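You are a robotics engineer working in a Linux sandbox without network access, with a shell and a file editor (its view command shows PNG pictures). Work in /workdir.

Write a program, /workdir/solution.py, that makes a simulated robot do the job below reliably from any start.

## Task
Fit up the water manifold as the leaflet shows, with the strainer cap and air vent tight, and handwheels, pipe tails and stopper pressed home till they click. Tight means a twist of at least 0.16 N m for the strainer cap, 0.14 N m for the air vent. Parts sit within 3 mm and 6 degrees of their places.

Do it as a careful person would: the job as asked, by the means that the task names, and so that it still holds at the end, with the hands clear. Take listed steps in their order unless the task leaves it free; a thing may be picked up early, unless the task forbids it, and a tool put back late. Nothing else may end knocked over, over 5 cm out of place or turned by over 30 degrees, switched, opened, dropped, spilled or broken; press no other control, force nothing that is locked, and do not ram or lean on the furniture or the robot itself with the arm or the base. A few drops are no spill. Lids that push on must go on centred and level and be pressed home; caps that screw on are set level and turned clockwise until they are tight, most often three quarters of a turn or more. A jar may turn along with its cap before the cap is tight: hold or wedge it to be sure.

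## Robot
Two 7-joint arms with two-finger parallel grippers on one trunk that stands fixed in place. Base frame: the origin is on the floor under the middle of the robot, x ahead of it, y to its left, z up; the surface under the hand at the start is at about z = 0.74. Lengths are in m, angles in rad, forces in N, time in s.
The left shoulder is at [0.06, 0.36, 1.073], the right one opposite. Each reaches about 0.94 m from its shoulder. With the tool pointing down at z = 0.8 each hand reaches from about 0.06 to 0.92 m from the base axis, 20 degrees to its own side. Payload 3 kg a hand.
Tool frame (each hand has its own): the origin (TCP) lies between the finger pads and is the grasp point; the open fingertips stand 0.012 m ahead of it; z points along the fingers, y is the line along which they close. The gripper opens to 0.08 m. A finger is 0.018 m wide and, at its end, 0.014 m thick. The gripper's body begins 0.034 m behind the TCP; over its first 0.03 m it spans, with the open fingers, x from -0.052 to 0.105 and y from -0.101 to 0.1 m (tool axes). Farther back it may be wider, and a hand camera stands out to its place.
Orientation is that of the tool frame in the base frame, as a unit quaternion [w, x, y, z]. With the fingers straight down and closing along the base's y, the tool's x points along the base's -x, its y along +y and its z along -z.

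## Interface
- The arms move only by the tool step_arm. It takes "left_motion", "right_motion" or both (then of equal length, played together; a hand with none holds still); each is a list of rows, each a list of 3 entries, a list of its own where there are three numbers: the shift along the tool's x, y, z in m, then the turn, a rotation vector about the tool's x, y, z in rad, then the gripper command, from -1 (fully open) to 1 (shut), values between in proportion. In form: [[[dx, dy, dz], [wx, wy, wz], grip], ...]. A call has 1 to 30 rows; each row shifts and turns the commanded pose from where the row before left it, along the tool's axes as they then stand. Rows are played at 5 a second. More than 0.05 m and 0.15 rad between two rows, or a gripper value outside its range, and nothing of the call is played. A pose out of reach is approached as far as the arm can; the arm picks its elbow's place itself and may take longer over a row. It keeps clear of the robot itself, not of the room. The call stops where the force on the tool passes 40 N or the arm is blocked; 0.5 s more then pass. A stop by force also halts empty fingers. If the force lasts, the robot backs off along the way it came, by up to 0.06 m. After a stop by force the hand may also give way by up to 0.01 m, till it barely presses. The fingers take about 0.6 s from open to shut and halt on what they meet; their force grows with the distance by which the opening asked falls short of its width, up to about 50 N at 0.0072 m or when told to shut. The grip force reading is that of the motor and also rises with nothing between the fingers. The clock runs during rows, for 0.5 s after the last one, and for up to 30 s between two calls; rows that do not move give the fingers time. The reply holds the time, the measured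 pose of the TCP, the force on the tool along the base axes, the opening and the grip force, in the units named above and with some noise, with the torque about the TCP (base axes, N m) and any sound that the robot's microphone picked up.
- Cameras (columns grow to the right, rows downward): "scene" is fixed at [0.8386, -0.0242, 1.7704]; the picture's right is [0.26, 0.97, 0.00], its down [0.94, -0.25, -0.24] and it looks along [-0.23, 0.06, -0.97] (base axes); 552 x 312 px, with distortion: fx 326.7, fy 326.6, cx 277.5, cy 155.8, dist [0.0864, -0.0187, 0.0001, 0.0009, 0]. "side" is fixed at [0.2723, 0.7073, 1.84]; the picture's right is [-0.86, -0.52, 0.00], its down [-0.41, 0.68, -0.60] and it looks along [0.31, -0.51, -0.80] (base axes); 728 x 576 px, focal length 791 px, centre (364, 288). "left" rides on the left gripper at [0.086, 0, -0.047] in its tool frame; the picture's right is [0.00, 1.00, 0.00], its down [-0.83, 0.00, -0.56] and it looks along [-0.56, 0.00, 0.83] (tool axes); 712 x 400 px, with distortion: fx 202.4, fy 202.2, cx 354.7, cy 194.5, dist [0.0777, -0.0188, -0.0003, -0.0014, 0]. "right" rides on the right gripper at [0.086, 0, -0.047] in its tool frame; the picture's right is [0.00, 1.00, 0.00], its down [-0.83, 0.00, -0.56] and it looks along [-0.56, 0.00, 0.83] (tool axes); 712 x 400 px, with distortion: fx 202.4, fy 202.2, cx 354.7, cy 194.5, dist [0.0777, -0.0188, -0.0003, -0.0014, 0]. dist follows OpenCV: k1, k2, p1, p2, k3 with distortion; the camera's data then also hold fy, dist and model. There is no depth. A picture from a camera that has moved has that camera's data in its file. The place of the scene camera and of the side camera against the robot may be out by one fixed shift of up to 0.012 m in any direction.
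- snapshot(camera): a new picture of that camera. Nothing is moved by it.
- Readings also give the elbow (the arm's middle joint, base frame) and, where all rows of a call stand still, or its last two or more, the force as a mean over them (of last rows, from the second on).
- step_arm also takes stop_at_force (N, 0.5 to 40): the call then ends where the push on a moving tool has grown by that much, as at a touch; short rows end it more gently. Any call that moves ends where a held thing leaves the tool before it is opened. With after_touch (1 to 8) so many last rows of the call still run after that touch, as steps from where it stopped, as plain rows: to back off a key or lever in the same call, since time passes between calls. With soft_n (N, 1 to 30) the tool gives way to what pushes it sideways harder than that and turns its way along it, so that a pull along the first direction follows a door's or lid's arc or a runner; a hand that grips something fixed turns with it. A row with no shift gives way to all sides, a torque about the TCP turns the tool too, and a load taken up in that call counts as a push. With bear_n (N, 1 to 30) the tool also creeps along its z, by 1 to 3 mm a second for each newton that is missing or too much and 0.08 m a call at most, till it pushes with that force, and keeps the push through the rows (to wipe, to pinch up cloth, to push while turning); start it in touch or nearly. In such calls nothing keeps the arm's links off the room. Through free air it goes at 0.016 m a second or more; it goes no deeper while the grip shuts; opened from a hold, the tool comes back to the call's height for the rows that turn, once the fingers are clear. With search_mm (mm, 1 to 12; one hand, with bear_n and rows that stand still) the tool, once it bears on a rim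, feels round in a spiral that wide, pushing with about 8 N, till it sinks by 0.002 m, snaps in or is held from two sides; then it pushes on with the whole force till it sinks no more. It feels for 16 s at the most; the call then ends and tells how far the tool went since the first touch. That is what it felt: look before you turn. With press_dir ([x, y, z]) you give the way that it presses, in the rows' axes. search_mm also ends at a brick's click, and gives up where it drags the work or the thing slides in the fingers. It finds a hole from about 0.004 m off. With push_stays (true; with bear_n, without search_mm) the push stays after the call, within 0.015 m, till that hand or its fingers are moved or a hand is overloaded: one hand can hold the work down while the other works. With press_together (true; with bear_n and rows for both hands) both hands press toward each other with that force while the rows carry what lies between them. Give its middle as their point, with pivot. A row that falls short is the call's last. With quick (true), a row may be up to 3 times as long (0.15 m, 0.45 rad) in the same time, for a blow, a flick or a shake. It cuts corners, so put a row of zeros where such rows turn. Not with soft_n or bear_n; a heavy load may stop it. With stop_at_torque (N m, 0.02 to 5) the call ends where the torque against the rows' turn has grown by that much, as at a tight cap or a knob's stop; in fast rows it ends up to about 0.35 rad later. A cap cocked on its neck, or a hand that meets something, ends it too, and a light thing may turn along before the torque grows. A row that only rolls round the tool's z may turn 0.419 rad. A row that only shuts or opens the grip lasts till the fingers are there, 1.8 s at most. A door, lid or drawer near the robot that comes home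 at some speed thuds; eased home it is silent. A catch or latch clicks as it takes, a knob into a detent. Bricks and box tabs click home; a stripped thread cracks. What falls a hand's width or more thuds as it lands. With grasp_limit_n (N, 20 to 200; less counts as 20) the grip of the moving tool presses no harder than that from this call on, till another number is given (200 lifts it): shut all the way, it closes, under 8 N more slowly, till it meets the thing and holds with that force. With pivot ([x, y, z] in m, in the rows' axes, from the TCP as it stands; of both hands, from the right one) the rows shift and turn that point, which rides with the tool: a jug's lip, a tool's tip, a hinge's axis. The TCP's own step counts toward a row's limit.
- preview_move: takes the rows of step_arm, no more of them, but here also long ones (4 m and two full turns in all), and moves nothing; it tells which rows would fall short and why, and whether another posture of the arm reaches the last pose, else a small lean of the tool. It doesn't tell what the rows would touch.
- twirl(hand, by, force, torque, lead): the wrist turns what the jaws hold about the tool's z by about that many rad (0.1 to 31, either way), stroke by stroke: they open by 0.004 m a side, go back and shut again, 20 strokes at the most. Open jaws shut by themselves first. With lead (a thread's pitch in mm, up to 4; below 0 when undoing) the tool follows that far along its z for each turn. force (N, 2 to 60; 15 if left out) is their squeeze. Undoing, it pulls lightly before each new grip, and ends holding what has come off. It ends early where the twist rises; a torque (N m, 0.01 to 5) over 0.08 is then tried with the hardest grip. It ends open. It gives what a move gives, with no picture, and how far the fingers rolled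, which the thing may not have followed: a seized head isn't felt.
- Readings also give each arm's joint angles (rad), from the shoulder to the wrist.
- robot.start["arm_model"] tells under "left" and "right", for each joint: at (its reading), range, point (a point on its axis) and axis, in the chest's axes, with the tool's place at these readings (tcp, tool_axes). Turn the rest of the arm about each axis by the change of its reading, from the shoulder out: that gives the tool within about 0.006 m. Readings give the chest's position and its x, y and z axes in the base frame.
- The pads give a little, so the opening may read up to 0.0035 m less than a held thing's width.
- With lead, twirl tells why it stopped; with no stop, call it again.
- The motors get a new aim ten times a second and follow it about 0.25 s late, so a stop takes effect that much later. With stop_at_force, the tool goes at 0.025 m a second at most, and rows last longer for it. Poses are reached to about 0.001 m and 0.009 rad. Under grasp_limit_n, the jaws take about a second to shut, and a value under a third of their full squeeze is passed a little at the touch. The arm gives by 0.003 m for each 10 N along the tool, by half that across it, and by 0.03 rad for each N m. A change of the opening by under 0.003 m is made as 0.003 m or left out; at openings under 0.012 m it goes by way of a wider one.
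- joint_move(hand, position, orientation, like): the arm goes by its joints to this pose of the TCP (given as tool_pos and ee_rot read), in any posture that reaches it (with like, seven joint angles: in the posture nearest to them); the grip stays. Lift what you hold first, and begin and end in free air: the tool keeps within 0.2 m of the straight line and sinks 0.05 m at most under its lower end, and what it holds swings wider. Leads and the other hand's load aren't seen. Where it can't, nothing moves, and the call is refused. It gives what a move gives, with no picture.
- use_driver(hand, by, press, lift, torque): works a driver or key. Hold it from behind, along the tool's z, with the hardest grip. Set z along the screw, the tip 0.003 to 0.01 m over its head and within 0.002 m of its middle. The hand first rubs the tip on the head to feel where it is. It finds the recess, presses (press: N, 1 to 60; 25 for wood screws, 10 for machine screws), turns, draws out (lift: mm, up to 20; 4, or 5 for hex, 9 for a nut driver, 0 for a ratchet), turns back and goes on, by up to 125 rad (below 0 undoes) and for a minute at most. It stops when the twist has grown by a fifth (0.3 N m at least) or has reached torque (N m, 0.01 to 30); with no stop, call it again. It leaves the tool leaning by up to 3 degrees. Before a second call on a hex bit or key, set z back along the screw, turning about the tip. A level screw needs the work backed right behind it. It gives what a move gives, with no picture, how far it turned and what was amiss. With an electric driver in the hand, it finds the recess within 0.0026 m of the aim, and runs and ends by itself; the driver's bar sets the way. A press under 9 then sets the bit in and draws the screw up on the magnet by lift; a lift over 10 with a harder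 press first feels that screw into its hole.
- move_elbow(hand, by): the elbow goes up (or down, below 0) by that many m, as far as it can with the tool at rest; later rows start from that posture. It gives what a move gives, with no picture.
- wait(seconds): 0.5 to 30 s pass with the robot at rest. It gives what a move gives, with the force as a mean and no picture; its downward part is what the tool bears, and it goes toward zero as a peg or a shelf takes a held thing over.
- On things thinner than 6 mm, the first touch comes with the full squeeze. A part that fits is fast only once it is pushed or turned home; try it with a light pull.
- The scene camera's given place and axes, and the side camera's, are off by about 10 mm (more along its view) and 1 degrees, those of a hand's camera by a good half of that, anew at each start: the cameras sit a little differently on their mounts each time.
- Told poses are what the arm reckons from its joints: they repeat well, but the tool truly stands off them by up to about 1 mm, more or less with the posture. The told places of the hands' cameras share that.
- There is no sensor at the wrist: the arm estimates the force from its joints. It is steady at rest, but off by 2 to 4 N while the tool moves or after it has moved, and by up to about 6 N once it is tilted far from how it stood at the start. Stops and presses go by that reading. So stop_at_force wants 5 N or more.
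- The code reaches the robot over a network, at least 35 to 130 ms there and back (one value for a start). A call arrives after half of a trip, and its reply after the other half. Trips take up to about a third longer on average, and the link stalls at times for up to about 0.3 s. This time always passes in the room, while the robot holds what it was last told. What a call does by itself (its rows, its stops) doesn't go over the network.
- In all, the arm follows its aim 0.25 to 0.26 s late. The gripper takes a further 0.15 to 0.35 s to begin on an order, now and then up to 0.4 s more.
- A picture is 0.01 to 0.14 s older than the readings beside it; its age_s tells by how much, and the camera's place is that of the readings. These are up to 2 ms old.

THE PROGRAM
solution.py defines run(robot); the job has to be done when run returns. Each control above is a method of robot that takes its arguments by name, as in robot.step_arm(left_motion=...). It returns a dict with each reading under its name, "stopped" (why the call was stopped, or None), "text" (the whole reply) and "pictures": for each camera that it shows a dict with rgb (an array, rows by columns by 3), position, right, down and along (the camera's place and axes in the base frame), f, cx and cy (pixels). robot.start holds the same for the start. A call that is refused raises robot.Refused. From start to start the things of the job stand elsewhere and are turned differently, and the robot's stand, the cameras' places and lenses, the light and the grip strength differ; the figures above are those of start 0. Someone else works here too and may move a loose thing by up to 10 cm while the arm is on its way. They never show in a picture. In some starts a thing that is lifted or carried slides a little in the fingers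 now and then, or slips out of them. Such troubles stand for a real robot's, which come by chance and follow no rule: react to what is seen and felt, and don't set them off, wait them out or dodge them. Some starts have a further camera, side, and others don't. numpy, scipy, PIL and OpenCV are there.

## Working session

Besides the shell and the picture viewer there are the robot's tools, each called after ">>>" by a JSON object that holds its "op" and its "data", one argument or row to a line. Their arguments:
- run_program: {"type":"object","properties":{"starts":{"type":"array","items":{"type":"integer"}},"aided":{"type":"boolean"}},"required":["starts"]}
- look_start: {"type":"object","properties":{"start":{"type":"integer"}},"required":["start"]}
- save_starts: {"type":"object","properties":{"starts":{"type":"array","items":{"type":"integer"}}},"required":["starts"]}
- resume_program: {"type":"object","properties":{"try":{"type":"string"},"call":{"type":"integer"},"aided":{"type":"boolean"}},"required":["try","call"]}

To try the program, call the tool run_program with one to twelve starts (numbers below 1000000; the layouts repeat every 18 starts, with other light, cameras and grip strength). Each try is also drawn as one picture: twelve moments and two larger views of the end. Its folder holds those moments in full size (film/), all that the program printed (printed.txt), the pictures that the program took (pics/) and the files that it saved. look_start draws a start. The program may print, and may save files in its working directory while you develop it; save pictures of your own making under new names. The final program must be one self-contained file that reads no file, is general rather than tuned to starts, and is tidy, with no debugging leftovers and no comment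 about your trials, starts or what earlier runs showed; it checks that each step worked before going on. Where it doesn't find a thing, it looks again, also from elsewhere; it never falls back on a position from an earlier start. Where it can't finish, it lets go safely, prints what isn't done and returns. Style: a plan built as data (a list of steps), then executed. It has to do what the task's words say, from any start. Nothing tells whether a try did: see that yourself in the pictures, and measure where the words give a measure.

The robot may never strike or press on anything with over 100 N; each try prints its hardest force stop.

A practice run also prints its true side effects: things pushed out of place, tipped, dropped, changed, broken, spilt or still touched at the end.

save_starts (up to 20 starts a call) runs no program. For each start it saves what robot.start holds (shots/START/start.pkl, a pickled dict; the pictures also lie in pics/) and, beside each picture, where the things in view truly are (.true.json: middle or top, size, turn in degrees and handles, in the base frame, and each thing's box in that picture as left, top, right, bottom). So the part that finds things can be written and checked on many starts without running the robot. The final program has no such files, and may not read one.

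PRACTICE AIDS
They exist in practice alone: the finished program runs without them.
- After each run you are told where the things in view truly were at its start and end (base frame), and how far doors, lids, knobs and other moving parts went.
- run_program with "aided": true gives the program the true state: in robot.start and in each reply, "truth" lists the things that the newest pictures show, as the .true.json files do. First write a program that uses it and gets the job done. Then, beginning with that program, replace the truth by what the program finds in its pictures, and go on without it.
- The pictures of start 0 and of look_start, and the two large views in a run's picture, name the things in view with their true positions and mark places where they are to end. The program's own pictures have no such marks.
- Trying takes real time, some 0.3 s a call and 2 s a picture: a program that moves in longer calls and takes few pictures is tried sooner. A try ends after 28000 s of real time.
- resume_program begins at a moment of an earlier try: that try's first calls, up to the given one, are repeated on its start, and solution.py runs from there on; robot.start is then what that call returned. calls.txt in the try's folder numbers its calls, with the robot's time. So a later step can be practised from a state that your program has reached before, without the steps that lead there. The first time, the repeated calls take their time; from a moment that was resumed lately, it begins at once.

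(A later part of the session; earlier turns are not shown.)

View /workdir/tmp/a.png

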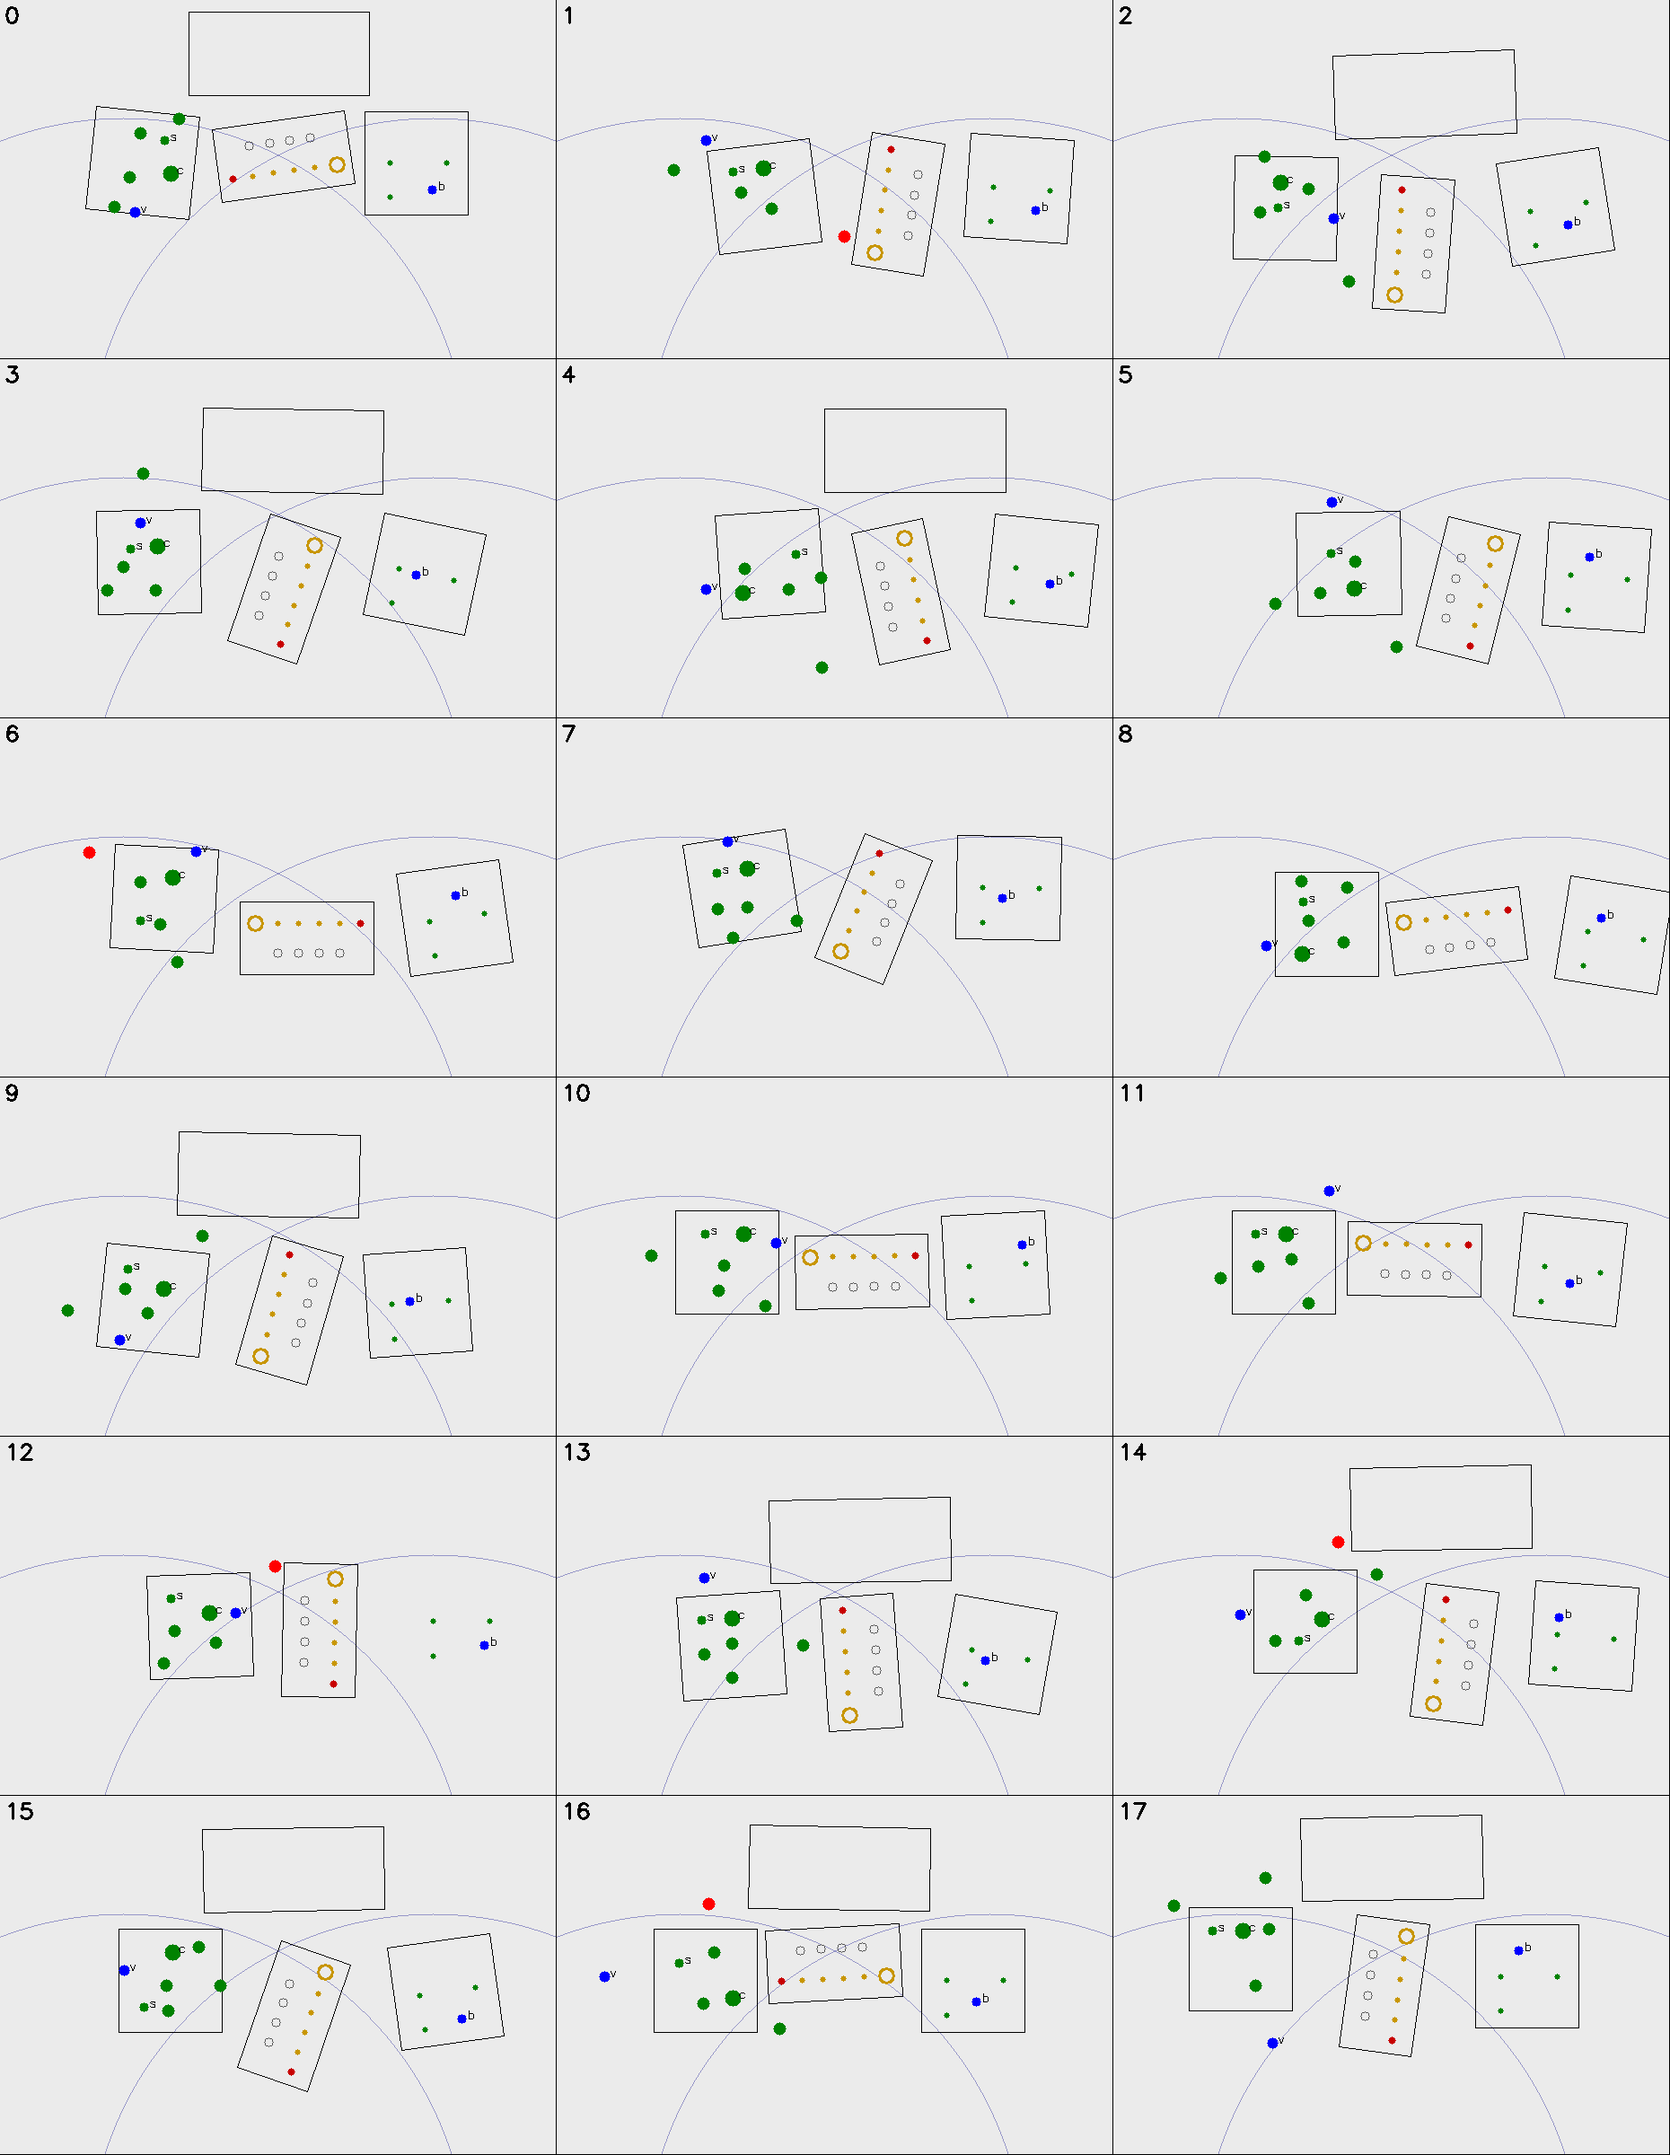

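```bash
cd /workdir; cat dev/e4.py; echo ------; cat dev/e5.py; echo -----; cut -c1-330 runs/005_start6/printed.txt | head -90; python - <<'E'
import pickle
s=pickle.load(open('/workdir/shots/0/start.pkl','rb'))
print(s.keys()); print(s['arm_model']['left']); print(s['text'][:3000])
E
```

```text
def W(x,y,z): return np.array([0.623,-0.066,0.74])+(np.array([x,y,z])@Rz(np.radians(-0.13)).T+[0.49,0.19,0])@Rz(-np.pi/2).T/1000
def frame(z,x):
    z=np.array(z,float); z/=np.linalg.norm(z); x=np.array(x,float); x-=z*(x@z); x/=np.linalg.norm(x); return np.c_[x,np.cross(z,x),z]
def run(robot):
    g=Rig(robot); h='left'; U=np.array([0,0,1.])
    g.go('right',[0.5,-0.45,1.05],tool())
    def pick(h,p,R,w):
        g.grip[h]=gw(w); p=np.array(p)
        g.go(h,p+0.1*U,R); g.go(h,p+0.02*U,R); fine(g,h,p,R); shut(g,h); g.go(h,p+0.13*U,R); g.snap(h,'_held')
    # vent: axis from bottom to top is about -y
    a=-np.array([np.cos(np.radians(92)),np.sin(np.radians(92)),0]); c=np.array([0.824,0.19,0.762])
    t=np.radians(20); R=frame(-U*np.cos(t)+a*np.sin(t),-a)
    pick(h,c-a*0.008+0.002*U,R,0.045)
    at=R.T@a
    P=np.array([0.55,0.0,0.93])
    RA=frame([0,-np.sin(np.radians(55)),-np.cos(np.radians(55))],[0,1,0]); g.go(h,P+[0,0.05,0.05],RA); g.go(h,P,RA)
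    ax=RA@at; print('axis',ax); RB=frame(-ax,[0,-1,0]); Q=P+ax*0.022
    g.grip['right']=gw(0.045)
    g.go('right',Q+ax*0.12,RB); g.go('right',Q+ax*0.04,RB); g.snap('right','_ho'); g.snap('left','_ho'); fine(g,'right',Q,RB,stop_at_force=10); g.snap('right','_ho'); g.snap('left','_ho'); g.snap('side')
    shut(g,'right'); shut(g,'left',0.045); g.go('left',P-RA[:,2]*0.08,RA); g.snap('right','_held'); g.go('left',[0.55,0.4,1.05],tool())
    h='right'; st=W(124,35.3,63)
    g.go(h,st+0.12*U,tool(0)); fine(g,h,st+0.046*U,tool(0)); g.snap(h,'_pre'); still(g,h,2,bear_n=8,search_mm=4); tr(g,'air vent'); g.snap(h)
    for i in range(3):
        r=g.call('twirl',hand=h,by=31,force=20,torque=0.25,lead=1.0); print('twirl',brief(r,h)); tr(g,'air vent')
        if 'no stop' not in r['text'] and r['fingers rolled']<30: break
    shut(g,h); r=g.call('step_arm',right_motion=[[[0,0,0],[0,0,0.04],1]]*10,stop_at_torque=0.25); print(brief(r,h)); tr(g,'air vent')
    shut(g,h,0.05); g.go(h,st+0.15*U); g.go(h,st+0.15*U,tool(0)); g.snap(h); g.go('right',[0.5,-0.45,1.05],tool())
    # inverted wheel
    h='left'; pick(h,[0.822,0.439,0.74+0.028],tool(0),0.04)
    RA=frame([0,-1,0],[-1,0,0]); g.go(h,P+[0,0.05,0.05],RA); g.go(h,P,RA)
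    RB=frame([0,1,0],[0,0,-1]); Q=P+np.array([0,-0.025,0]); g.grip['right']=gw(0.05)
    g.go('right',Q+[0,-0.12,0],RB);  g.go('right',Q+[0,-0.04,0],RB); g.snap('right','_ho'); g.snap('left','_ho'); fine(g,'right',Q,RB,stop_at_force=10); g.snap('right','_ho'); g.snap('left','_ho'); g.snap('side')
    shut(g,'right'); shut(g,'left',0.04); g.go('left',P-RA[:,2]*0.08,RA); g.snap('right','_held'); g.go('left',[0.55,0.4,1.05],tool())
    h='right'; sp=W(-68,35.3,72.5)
    g.go(h,sp+0.12*U,tool(0)); fine(g,h,sp+0.027*U,tool(0)); g.snap(h,'_pre'); still(g,h,2,bear_n=30,search_mm=4); tr(g,'handwheel'); g.snap(h)
    fine(g,h,g.pose(h)[0]+0.005*U,stop_at_force=8)
    shut(g,h,0.045); g.go(h,sp+0.15*U); g.snap(h); tr(g,'handwheel')
    g.go(h,[0.662,-0.351,1.0],tool())
    pick(h,[0.662,-0.351,0.748+0.088],tool(0),0.04)
    o=W(28+1.5,-35+1.5,64.5)
    g.go(h,o+0.14*U,tool(0)); fine(g,h,o+0.092*U,tool(0)); still(g,h,2,bear_n=30,search_mm=4); tr(g,'pipe tail')
    shut(g,h,0.03); g.go(h,o+0.2*U); g.go('right',[0.5,-0.45,1.05],tool())
    h='left'; pot=W(-120,35.3,64)
    pick(h,[0.763,0.245,0.748+0.019],tool(0),0.06)
    g.go(h,pot+0.10*U,tool(0)); fine(g,h,pot+0.025*U+[0.0015,0.0015,0],tool(0));  still(g,h,2,bear_n=8,search_mm=4); tr(g,'strainer cap')
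    for i in range(3):
        r=g.call('twirl',hand=h,by=31,force=20,torque=0.25,lead=1.5); print('twirl',brief(r,h)); tr(g,'strainer cap')
        if 'no stop' not in r['text'] and r['fingers rolled']<30: break
    shut(g,h); r=g.call('step_arm',left_motion=[[[0,0,0],[0,0,0.04],1]]*10,stop_at_torque=0.25); print(brief(r,h)); tr(g,'strainer cap')
    # does the manifold slide?
    fine(g,h,g.pose(h)[0]+[-0.02,0,0],stop_at_force=30); tr(g,'water manifold')
    shut(g,h,0.06); g.go(h,pot+0.15*U)
------
def W(x,y,z): return np.array([0.623,-0.066,0.74])+(np.array([x,y,z])@Rz(np.radians(-0.13)).T+[0.49,0.19,0])@Rz(-np.pi/2).T/1000
def frame(z,x):
    z=np.array(z,float); z/=np.linalg.norm(z); x=np.array(x,float); x-=z*(x@z); x/=np.linalg.norm(x); return np.c_[x,np.cross(z,x),z]
def run(robot):
    g=Rig(robot); h='left'; U=np.array([0,0,1.])
    g.go('right',[0.5,-0.45,1.05],tool())
    def pick(h,p,R,w):
        g.grip[h]=gw(w); p=np.array(p)
        g.go(h,p+0.1*U,R); g.go(h,p+0.02*U,R); fine(g,h,p,R); shut(g,h); g.go(h,p+0.13*U,R); g.snap(h,'_held')
    def tight(h,name):
        for i in range(6):
            r=g.call('twirl',hand=h,by=31,force=20,torque=0.3,lead=1.5); print('twirl',brief(r,h)); tr(g,name); tr(g,'water manifold')
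            if r['stopped']: break
        p,R=g.pose(h); g.go(h,p,tool(40)); shut(g,h)
        for i in range(8):
            r=g.call('step_arm',**{h+'_motion':[[[0,0,0],[0,0,0.03],1]]*2+[[[0,0,0],[0,0,0],1]]*2},stop_at_torque=0.5); print(r[h+'_ee_rot'],brief(r,h)); tr(g,name)
            if abs(r[h+'_moment'][2])>0.5 or r['stopped']: break
        tr(g,'water manifold')
    pot=W(-120,35.1,64)
    pick(h,[0.664,0.319,0.748+0.056],tool(0),0.04)
    g.go(h,pot+0.10*U,tool(0)); fine(g,h,pot+0.062*U,tool(0)); fine(g,h,pot+0.005*U,tool(0),stop_at_force=6)
    shut(g,h,0.035); g.go(h,pot+0.12*U)
    pick(h,[0.763,0.245,0.748+0.021],tool(0),0.06)
    g.go(h,pot+0.10*U,tool(0)); fine(g,h,pot+0.044*U,tool(0)); fine(g,h,pot+0.0*U,tool(0),stop_at_force=6); tr(g,'strainer cap')
    tight(h,'strainer cap'); shut(g,h,0.055); g.go(h,pot+0.15*U); g.go(h,pot+0.15*U,tool(0)); g.snap(h); g.snap('scene')
    c=np.array([t['centre'] for t in g.truth if t['name']=='air vent'][0])
    a=-np.array([np.cos(np.radians(92)),np.sin(np.radians(92)),0])
    t=np.radians(20); R=frame(-U*np.cos(t)+a*np.sin(t),-a)
    pick(h,c-a*0.008+0.002*U,R,0.045)
    at=R.T@a
    P=np.array([0.55,0.0,0.93])
    RA=frame([0,-np.sin(np.radians(55)),-np.cos(np.radians(55))],[0,1,0]); g.go(h,P+[0,0.05,0.05],RA); g.go(h,P,RA)
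    ax=RA@at; RB=frame(-ax,[0,-1,0]); Q=P+ax*0.022
    g.grip['right']=gw(0.045)
    g.go('right',Q+ax*0.12,RB); g.go('right',Q+ax*0.04,RB); fine(g,'right',Q,RB,stop_at_force=10)
    shut(g,'right'); shut(g,'left',0.045); g.go('left',P-RA[:,2]*0.08,RA); g.go('left',[0.55,0.4,1.05],tool())
    h='right'; st=W(124,35.1,63)
    g.go(h,st+0.12*U,tool(0)); tr(g,'air vent'); print(g.pose(h)[0]); fine(g,h,st+0.05*U,tool(0)); fine(g,h,st+0.02*U,tool(0),stop_at_force=6); tr(g,'air vent')
    still(g,h,2,bear_n=8,search_mm=3); tr(g,'air vent'); tr(g,'water manifold')
    tight(h,'air vent'); shut(g,h,0.045); g.go(h,st+0.15*U); g.go(h,st+0.15*U,tool(0)); g.snap(h)
    o=W(28,-35,64.5); g.go(h,o+0.1*U,tool(0)); fine(g,h,o-0.006*U,tool(0),stop_at_force=10); shut(g,h)
    for i in range(4): fine(g,h,g.pose(h)[0]+[-0.018,0,0],stop_at_force=30,rest=0); tr(g,'water manifold')
    shut(g,h,0.045); g.go(h,g.pose(h)[0]+0.15*U)
-----
right go [ 0.5  -0.45  1.05] err [-0.3 -0.3  0.1] [-0.11 -0.11  0.  ] t 1.6 F [0.3, 2.3, -0.2] []
left go [0.8237 0.198  0.864 ] err [0.2 0.5 0.7] [ 0.09 -0.11 -0.07] t 4.8 F [0.2, 0.3, -2.2] []
left go [0.8237 0.198  0.784 ] err [0.4 0.1 0.2] [-0.24 -0.13 -0.1 ] t 5.8 F [1.1, 0.3, 1.0] []
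   fine [0.8237 0.198  0.764 ] {} t=7.0 p=[0.8228, 0.1984, 0.7638] F=[0.2, -1.3, -1.7] M=[0.13, 0.01, -0.01] o=0.0449 g=0.1 []
   grip 0 t=8.8 p=[0.8228, 0.1984, 0.7639] F=[0.6, -1.0, -1.6] M=[0.1, 0.05, -0.03] o=0.027 g=43.5 []
left go [0.8237 0.198  0.894 ] err [ 0.6 -0.3 -0.6] [ 0.27  0.04 -0.02] t 10.1 F [0.3, -1.8, -3.0] []
left go [0.55 0.05 0.98] err [ 1.7 -0.5  1.1] [-0.25 -0.2   0.04] t 13.2 F [-0.2, -0.6, -3.0] []
left go [0.55 0.   0.93] err [-0.5  0.1 -0.3] [ 0.07  0.28 -0.22] t 14.6 F [-0.3, -1.0, -2.8] []
axis [ 2.15478666e-18 -8.19152044e-01  5.73576436e-01]
right go [ 0.55   -0.1163  1.0114] err [ 0.2 -1.   0.2] [-0.04  0.09 -0.07] t 18.6 F [-0.8, 0.8, 0.2] []
right go [ 0.55   -0.0508  0.9656] err [-0.7  0.6  0. ] [-0.04  0.09 -0.07] t 19.8 F [1.3, 2.1, 1.8] []
   fine [ 0.55   -0.018   0.9426] {'stop_at_force': 10} t=22.5 p=[0.5509, -0.0191, 0.9439] F=[-0.3, -3.9, 3.1] M=[-0.03, -0.15, 0.47] o=0.0449 g=0.3 []
   grip 0 t=24.7 p=[0.5502, -0.0198, 0.9435] F=[-1.3, -1.7, 5.4] M=[-0.34, -0.02, 0.38] o=0.027 g=43.0 []
   grip 0.045 t=26.0 p=[0.5516, 0.0014, 0.9288] F=[3.2, 3.8, -3.1] M=[-0.17, -0.16, -0.1] o=0.0447 g=0.1 []
left go [0.55   0.0655 0.9759] err [-1.2 -1.6 -0.4] [ 0.15 -0.02  0.11] t 27.8 F [-0.3, -0.2, -2.1] []
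left go [0.55 0.4  1.05] err [ 0.5  1.2 -1.1] [ 0.34  0.23 -0.23] t 31.1 F [0.9, -1.2, -0.4] []
right go [ 0.6582 -0.1906  0.923 ] err [ 0.1  0.8 -0.3] [-0.23  0.   -0.11] t 35.1 F [0.9, 1.4, -0.9] []
   fine [ 0.6582 -0.1906  0.849 ] {} t=36.8 p=[0.6587, -0.1903, 0.8489] F=[0.0, -0.4, 1.6] M=[0.05, 0.04, 0.2] o=0.027 g=43.0 []
   still {'bear_n': 8, 'search_mm': 4} t=54.5 p=[0.6548, -0.1924, 0.8434] F=[-2.3, 0.9, 4.4] M=[0.22, 0.04, 0.03] o=0.027 g=43.4 ['the right tool went since the first touch: [-0.0041, -0.0013, -0.0001]']
   TRUTH [([0.653, -0.193, 0.827], 0.0, 0, [0.799, 0.855])]
twirl t=119.7 p=[0.6529, -0.1917, 0.8403] F=[0.2, 0.2, -0.2] M=[-0.08, 0.04, 0.01] o=0.0426 g=0.2 ['fingers rolled: 17.802', 'strokes: 7']
   TRUTH [([0.653, -0.193, 0.822], 60.0, 0, [0.794, 0.85])]
   grip 0 t=121.1 p=[0.653, -0.1918, 0.8403] F=[0.7, 0.1, -0.2] M=[-0.07, 0.05, 0.01] o=0.027 g=42.6 []
t=124.9 p=[0.6526, -0.1918, 0.8402] F=[0.5, -0.1, 0.8] M=[0.13, 0.32, 0.04] o=0.027 g=42.8 []
   TRUTH [([0.652, -0.193, 0.822], 37.0, 0, [0.794, 0.85])]
   grip 0.05 t=126.3 p=[0.6528, -0.1919, 0.8404] F=[-1.3, 1.4, 0.2] M=[-0.14, -0.05, 0.04] o=0.0499 g=0.1 []
right go [ 0.6582 -0.1906  0.953 ] err [0.1 0.2 0.3] [-0.14  0.07  0.  ] t 127.7 F [-1.4, 1.0, -0.3] []
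right go [ 0.6582 -0.1906  0.953 ] err [ 0.6 -0.1 -0.1] [0.   0.34 0.  ] t 131.9 F [-0.6, 1.1, 1.1] []
right go [ 0.5  -0.45  1.05] err [-1.   0.3  0.2] [-0.11  0.    0.11] t 134.3 F [0.1, 1.5, 2.5] []
left go [0.822 0.439 0.868] err [ 0.1  0.2 -0.2] [ 0.    0.   -0.11] t 136.6 F [1.8, -0.2, -0.6] []
left go [0.822 0.439 0.788] err [-0.1 -0.5  0.7] [-0.11 -0.23 -0.11] t 137.7 F [0.2, -0.6, -1.5] []
   fine [0.822 0.439 0.768] {} t=139.7 p=[0.8221, 0.4391, 0.7676] F=[0.7, -1.0, -2.7] M=[0.12, 0.1, 0.1] o=0.04 g=0.1 []
   grip 0 t=140.9 p=[0.821, 0.4402, 0.7677] F=[0.1, -0.4, -1.7] M=[0.1, -0.03, 0.03] o=0.0209 g=43.2 []
left go [0.822 0.439 0.898] err [ 0.1  0.1 -0.5] [0.23 0.   0.  ] t 142.2 F [1.3, -0.9, -1.3] []
left go [0.55 0.05 0.98] err [-0.7 -0.3  0.5] [0.08 0.   0.  ] t 145.5 F [-1.9, 0.0, -3.7] []
left go [0.55 0.   0.93] err [ 0.5  0.3 -1.1] [ 0.08 -0.08  0.08] t 146.6 F [-1.3, -1.5, -3.2] []
right go [ 0.55  -0.145  0.93 ] err [-0.2  0.   1.4] [-0.23 -0.23 -0.46] t 150.2 F [2.1, 0.5, 1.6] []
right go [ 0.55  -0.065  0.93 ] err [-0.4  0.  -1.7] [0.17 0.29 0.29] t 152.1 F [1.1, -0.2, 2.6] []
   fine [ 0.55  -0.025  0.93 ] {'stop_at_force': 10} t=154.9 p=[0.5499, -0.0251, 0.9296] F=[0.2, -1.0, 2.9] M=[-0.35, -0.32, 0.25] o=0.0499 g=0.1 []
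   grip 0 t=157.1 p=[0.55, -0.0255, 0.9297] F=[4.5, 0.3, 3.3] M=[-0.36, -0.21, 0.33] o=0.0304 g=42.6 []
   grip 0.04 t=158.3 p=[0.5509, 0.0001, 0.9294] F=[-2.1, 1.0, -1.5] M=[-0.5, -0.32, 0.31] o=0.04 g=0.1 []
left go [0.55 0.08 0.93] err [-1.1 -0.8  0.6] [0.08 0.   0.  ] t 159.4 F [-1.5, -1.1, -1.8] []
left go [0.55 0.4  1.05] err [0.2 0.6 0.9] [ 0.   -0.23 -0.23] t 162.8 F [-0.6, -0.7, -1.0] []
right go [0.6586 0.0014 0.9325] err [-0.3  0.5 -0.1] [-0.23  0.   -0.34] t 166.6 F [-1.7, -0.9, -1.0] []
   fine [0.6586 0.0014 0.8395] {} t=169.2 p=[0.6589, 0.0015, 0.8405] F=[1.0, -0.8, -1.3] M=[0.09, 0.13, 0.06] o=0.0304 g=42.7 []
   still {'bear_n': 30, 'search_mm': 4} t=174.2 p=[0.656, 0.0006, 0.8271] F=[-8.0, -1.5, 3.1] M=[0.05, -0.13, 0.2] o=0.0304 g=43.0 ['the right tool went since the first touch: [-0.0028, -0.0008, -0.011]', 'heard: snap', 'stopped in row 2 (right hand): it sank and bears again, or is held from two sides; the commanded pose is now 
   TRUTH [([0.657, 0.0, 0.816], -49.0, 0, [0.802, 0.829]), ([0.753, 0.319, 0.761], -125.0, 0, [0.748, 0.775]), ([0.567, 0.235, 0.753], 2.0, 0, [0.74, 0.767]), ([0.656, 0.274, 0.761], -103.0, 0, [0.748, 0.775])]
   fine [6.560e-01 6.000e-04 8.321e-01] {'stop_at_force': 8} t=175.6 p=[0.656, 0.0006, 0.8271] F=[-1.9, -0.6, 1.0] M=[0.04, -0.07, 0.21] o=0.0304 g=42.2 ['stopped in row 2 (right hand): FORCE']
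   grip 0.045 t=176.8 p=[0.656, 0.0006, 0.8271] F=[-0.8, -1.0, 2.0] M=[0.02, -0.09, 0.2] o=0.0444 g=0.1 []
right go [0.6586 0.0014 0.9625] err [-0.  -0.1  0. ] [ 0.   -0.    0.11] t 178.6 F [-0.4, 1.8, -0.8] []
   TRUTH [([0.657, 0.0, 0.816], -49.0, 0, [0.802, 0.829]), ([0.753, 0.319, 0.761], -125.0, 0, [0.748, 0.775]), ([0.567, 0.235, 0.753], 2.0, 0, [0.74, 0.767]), ([0.656, 0.274, 0.761], -103.0, 0, [0.748, 0.775])]
right go [ 0.662 -0.351  1.   ] err [0.3 0.1 0. ] [ 0.    0.   -0.11] t 181.3 F [0.0, 0.5, 0.1] []
right go [ 0.662 -0.351  0.936] err [-0.4  0.1  0.4] [ 0.    0.   -0.11] t 182.3 F [-1.7, 1.0, 1.0] []
right go [ 0.662 -0.351  0.856] err [ 0.1 -0.3  0. ] [ 0.    0.   -0.11] t 183.4 F [1.1, 0.6, 0.9] []
   fine [ 0.662 -0.351  0.836] {} t=184.6 p=[0.6623, -0.3501, 0.8357] F=[0.1, -0.9, 1.3] M=[0.04, -0.02, 0.12] o=0.0394 g=0.0 []
   grip 0 t=185.9 p=[0.6623, -0.3501, 0.8357] F=[0.1, -0.9, 1.2] M=[0.04, -0.02, 0.12] o=0.0148 g=43.0 []
right go [ 0.662 -0.351  0.966] err [ 0.5 -0.9  0.8] [ 0.    0.11 -0.11] t 187.1 F [-1.7, -0.1, -1.0] []
right go [ 0.5896 -0.0959  0.9445] err [-0.4  1.1 -0.4] [0.   0.11 0.  ] t 189.1 F [0.0, 0.7, 0.7] []
   fine [ 0.5896 -0.0959  0.8965] {} t=190.5 p=[0.5896, -0.0965, 0.8961] F=[-1.1, 2.8, 0.3] M=[-0.33, -0.1, 0.11] o=0.0148 g=43.1 []
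   still {'bear_n': 30, 'search_mm': 4} t=197.5 p=[0.5862, -0.0932, 0.8714] F=[-5.6, 1.2, 4.3] M=[-0.06, -0.03, 0.11] o=0.0148 g=43.1 ['the right tool went since the first touch: [-0.0035, 0.0031, -0.0212]', 'heard: snap', 'stopped in row 2 (right hand): it sank and bears again, or is held from two sides; the commanded pose is n
   TRUTH [([0.681, -0.479, 0.798], -82.0, 0, [0.748, 0.848]), ([0.582, -0.363, 0.798], -82.0, 0, [0.748, 0.848]), ([0.585, -0.094, 0.834], -79.0, 1, [0.784, 0.884])]
   grip 0.03 t=199.4 p=[0.586, -0.0934, 0.8714] F=[-1.9, 1.8, 0.6] M=[-0.16, -0.17, 0.12] o=0.0296 g=0.1 []
right go [ 0.5896 -0.0959  1.0045] err [ 1.3  0.5 -0.4] [-0.   -0.11  0.  ] t 200.8 F [-1.5, -0.5, -1.2] []
right go [ 0.5  -0.45  1.05] err [ 0.2 -0.7  0.7] [-0.34  0.46 -0.11] t 203.2 F [-0.9, 1.9, 0.0] []
left go [0.763 0.245 0.867] err [-0.8  0.2 -0.7] [-0.11  0.34  0.23] t 205.6 F [0.9, 0.1, -1.2] []
left go [0.763 0.245 0.787] err [ 0.7 -1.   0.7] [ 0.   -0.46 -0.23] t 206.6 F [0.8, -1.7, -0.7] []
   fine [0.763 0.245 0.767] {} t=207.9 p=[0.7632, 0.2457, 0.7663] F=[1.2, -1.2, -2.5] M=[0.07, 0.0, 0.02] o=0.06 g=0.1 []
   grip 0 t=209.8 p=[0.7632, 0.2455, 0.7665] F=[0.1, -1.6, -1.0] M=[0.08, -0.02, 0.01] o=0.0362 g=42.9 []
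left go [0.763 0.245 0.897] err [-0.8 -0.2 -0.1] [0.   0.11 0.11] t 211.2 F [0.7, -1.6, -3.5] []
left go [0.6588 0.0534 0.904 ] err [1.5 0.3 0.1] [-0.11 -0.11 -0.11] t 213.0 F [2.3, 0.2, -2.3] []
   fine [0.6603 0.0549 0.829 ] {} t=214.6 p=[0.6605, 0.0545, 0.8291] F=[1.7, 0.2, -2.9] M=[-0.06, 0.0, -0.01] o=0.0362 g=42.8 []
   still {'bear_n': 8, 'search_mm': 4} t=222.2 p=[0.6575, 0.0526, 0.8192] F=[-2.2, 0.6, -3.0] M=[0.11, -0.13, -0.15] o=0.036 g=42.6 ['the left tool went since the first touch: [-0.0031, -0.0018, -0.0032]', 'stopped in row 2 (left hand): it sank and bears again, or is held from two sides; the commanded pose is now the measured on
   TRUTH [([0.657, 0.052, 0.816], -144.0, 0, [0.801, 0.832])]
twirl t=268.3 p=[0.6564, 0.0534, 0.8156] F=[1.2, -0.8, -1.0] M=[0.1, 0.23, 0.0] o=0.0 g=0.1 ['fingers rolled: 3.491', 'strokes: 2', 'stopped: the grip shut on nothing']
   TRUTH [([0.684, 0.048, 0.815], 31.0, 0, [0.8, 0.831])]
   grip 0 t=269.3 p=[0.6564, 0.0534, 0.8156] F=[1.2, -0.8, -1.1] M=[0.11, 0.22, 0.01] o=0.0 g=0.1 []
t=272.3 p=[0.6554, 0.0566, 0.8164] F=[-8.3, 7.5, 3.5] M=[0.08, -0.07, 0.18] o=0.0 g=0.7 []
   TRUTH [([0.685, 0.048, 0.815], 31.0, 0, [0.8, 0.831])]
   fine [0.6354 0.0566 0.8164] {'stop_at_force': 30} t=274.2 p=[0.6362, 0.0533, 0.8155] F=[0.0, -0.7, -1.1] M=[0.23, 0.04, 0.13] o=0.0 g=0.0 []
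   TRUTH [([0.636, -0.067, 0.776], -97.0, 0, [0.74, 0.813])]
   grip 0.06 t=275.7 p=[0.6362, 0.0536, 0.8154] F=[-0.4, -0.5, -1.1] M=[0.24, 0.0, 0.11] o=0.0597 g=0.1 []
left go [0.6588 0.0534 0.954 ] err [-0.5  0.2  0.1] [0. 0. 0.] t 277.2 F [1.1, -1.9, -0.3] []
dict_keys(['stopped', 'text', 'time', 'left_tool_pos', 'left_ee_rot', 'left_contact_force', 'left_moment', 'left_opening', 'left_finger_force', 'left_joint angles', 'left_elbow', 'right_tool_pos', 'right_ee_rot', 'right_contact_force', 'right_moment', 'right_opening', 'right_finger_force', 'right_joint angles', 'right_elbow', 'chest position', 'chest axes', 'pictures', 'arm_model'])
{'at': [0.02653, -0.0644, -0.00995, 2.07956, 0.00175, 1.12696, 0.01937], 'range': [[-2.86234, 2.86234], [-1.72788, 1.72788], [-2.86234, 2.86234], [0.10472, 3.03687], [-2.86234, 2.86234], [-0.57596, 3.12414], [-3.64774, 2.07694]], 'point': [[0.06, 0.36, 0.0], [0.06, 0.36, 0.0], [0.0397, 0.3605, 0.3153], [0.122, 0.3592, 0.3207], [0.5041, 0.3528, 0.2301], [0.5041, 0.3528, 0.2301], [0.592, 0.3512, 0.123]], 'axis': [[0.0, 0.0, -1.0], [0.0266, 0.9996, 0.0], [0.0644, -0.0017, -0.9979], [0.0166, 0.9999, -0.0006], [-0.9027, 0.0153, 0.4299], [0.0159, 0.9999, -0.0022], [0.0006, 0.0021, 1.0]], 'slides': [False, False, False, False, False, False, False], 'tcp': [0.5919, 0.3509, 0.023], 'tool_axes': [[-1.0, -0.0034, 0.0006], [-0.0034, 1.0, -0.0021], [-0.0006, -0.0021, -1.0]]}
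time: 0.0
left_tool_pos: [0.5921, 0.351, 1.0959]
left_ee_rot: [0.0, -0.002, 1.0, -0.001]
left_contact_force: [0.0, 0.0, 0.0]
left_moment: [0.0, 0.0, 0.0]
left_opening: 0.0801
left_finger_force: 0.1
left_joint angles: [0.026, -0.065, -0.01, 2.08, 0.002, 1.127, 0.019]
left_elbow: [0.122, 0.359, 1.3939]
right_tool_pos: [0.6727, -0.1475, 1.035]
right_ee_rot: [0.0, 0.0, 1.0, 0.0]
right_contact_force: [0.0, 0.0, 0.0]
right_moment: [0.0, 0.0, 0.0]
right_opening: 0.0801
right_finger_force: 0.0
right_joint angles: [0.258, 0.333, 0.086, 1.714, -0.031, 1.094, 0.354]
right_elbow: [0.2329, -0.307, 1.3449]
chest position: [-0.0001, 0.0001, 1.073]
chest axes: [[1.0, 0.0, 0.0], [0.0, 1.0, 0.0], [0.0, 0.0, 1.0]]
```

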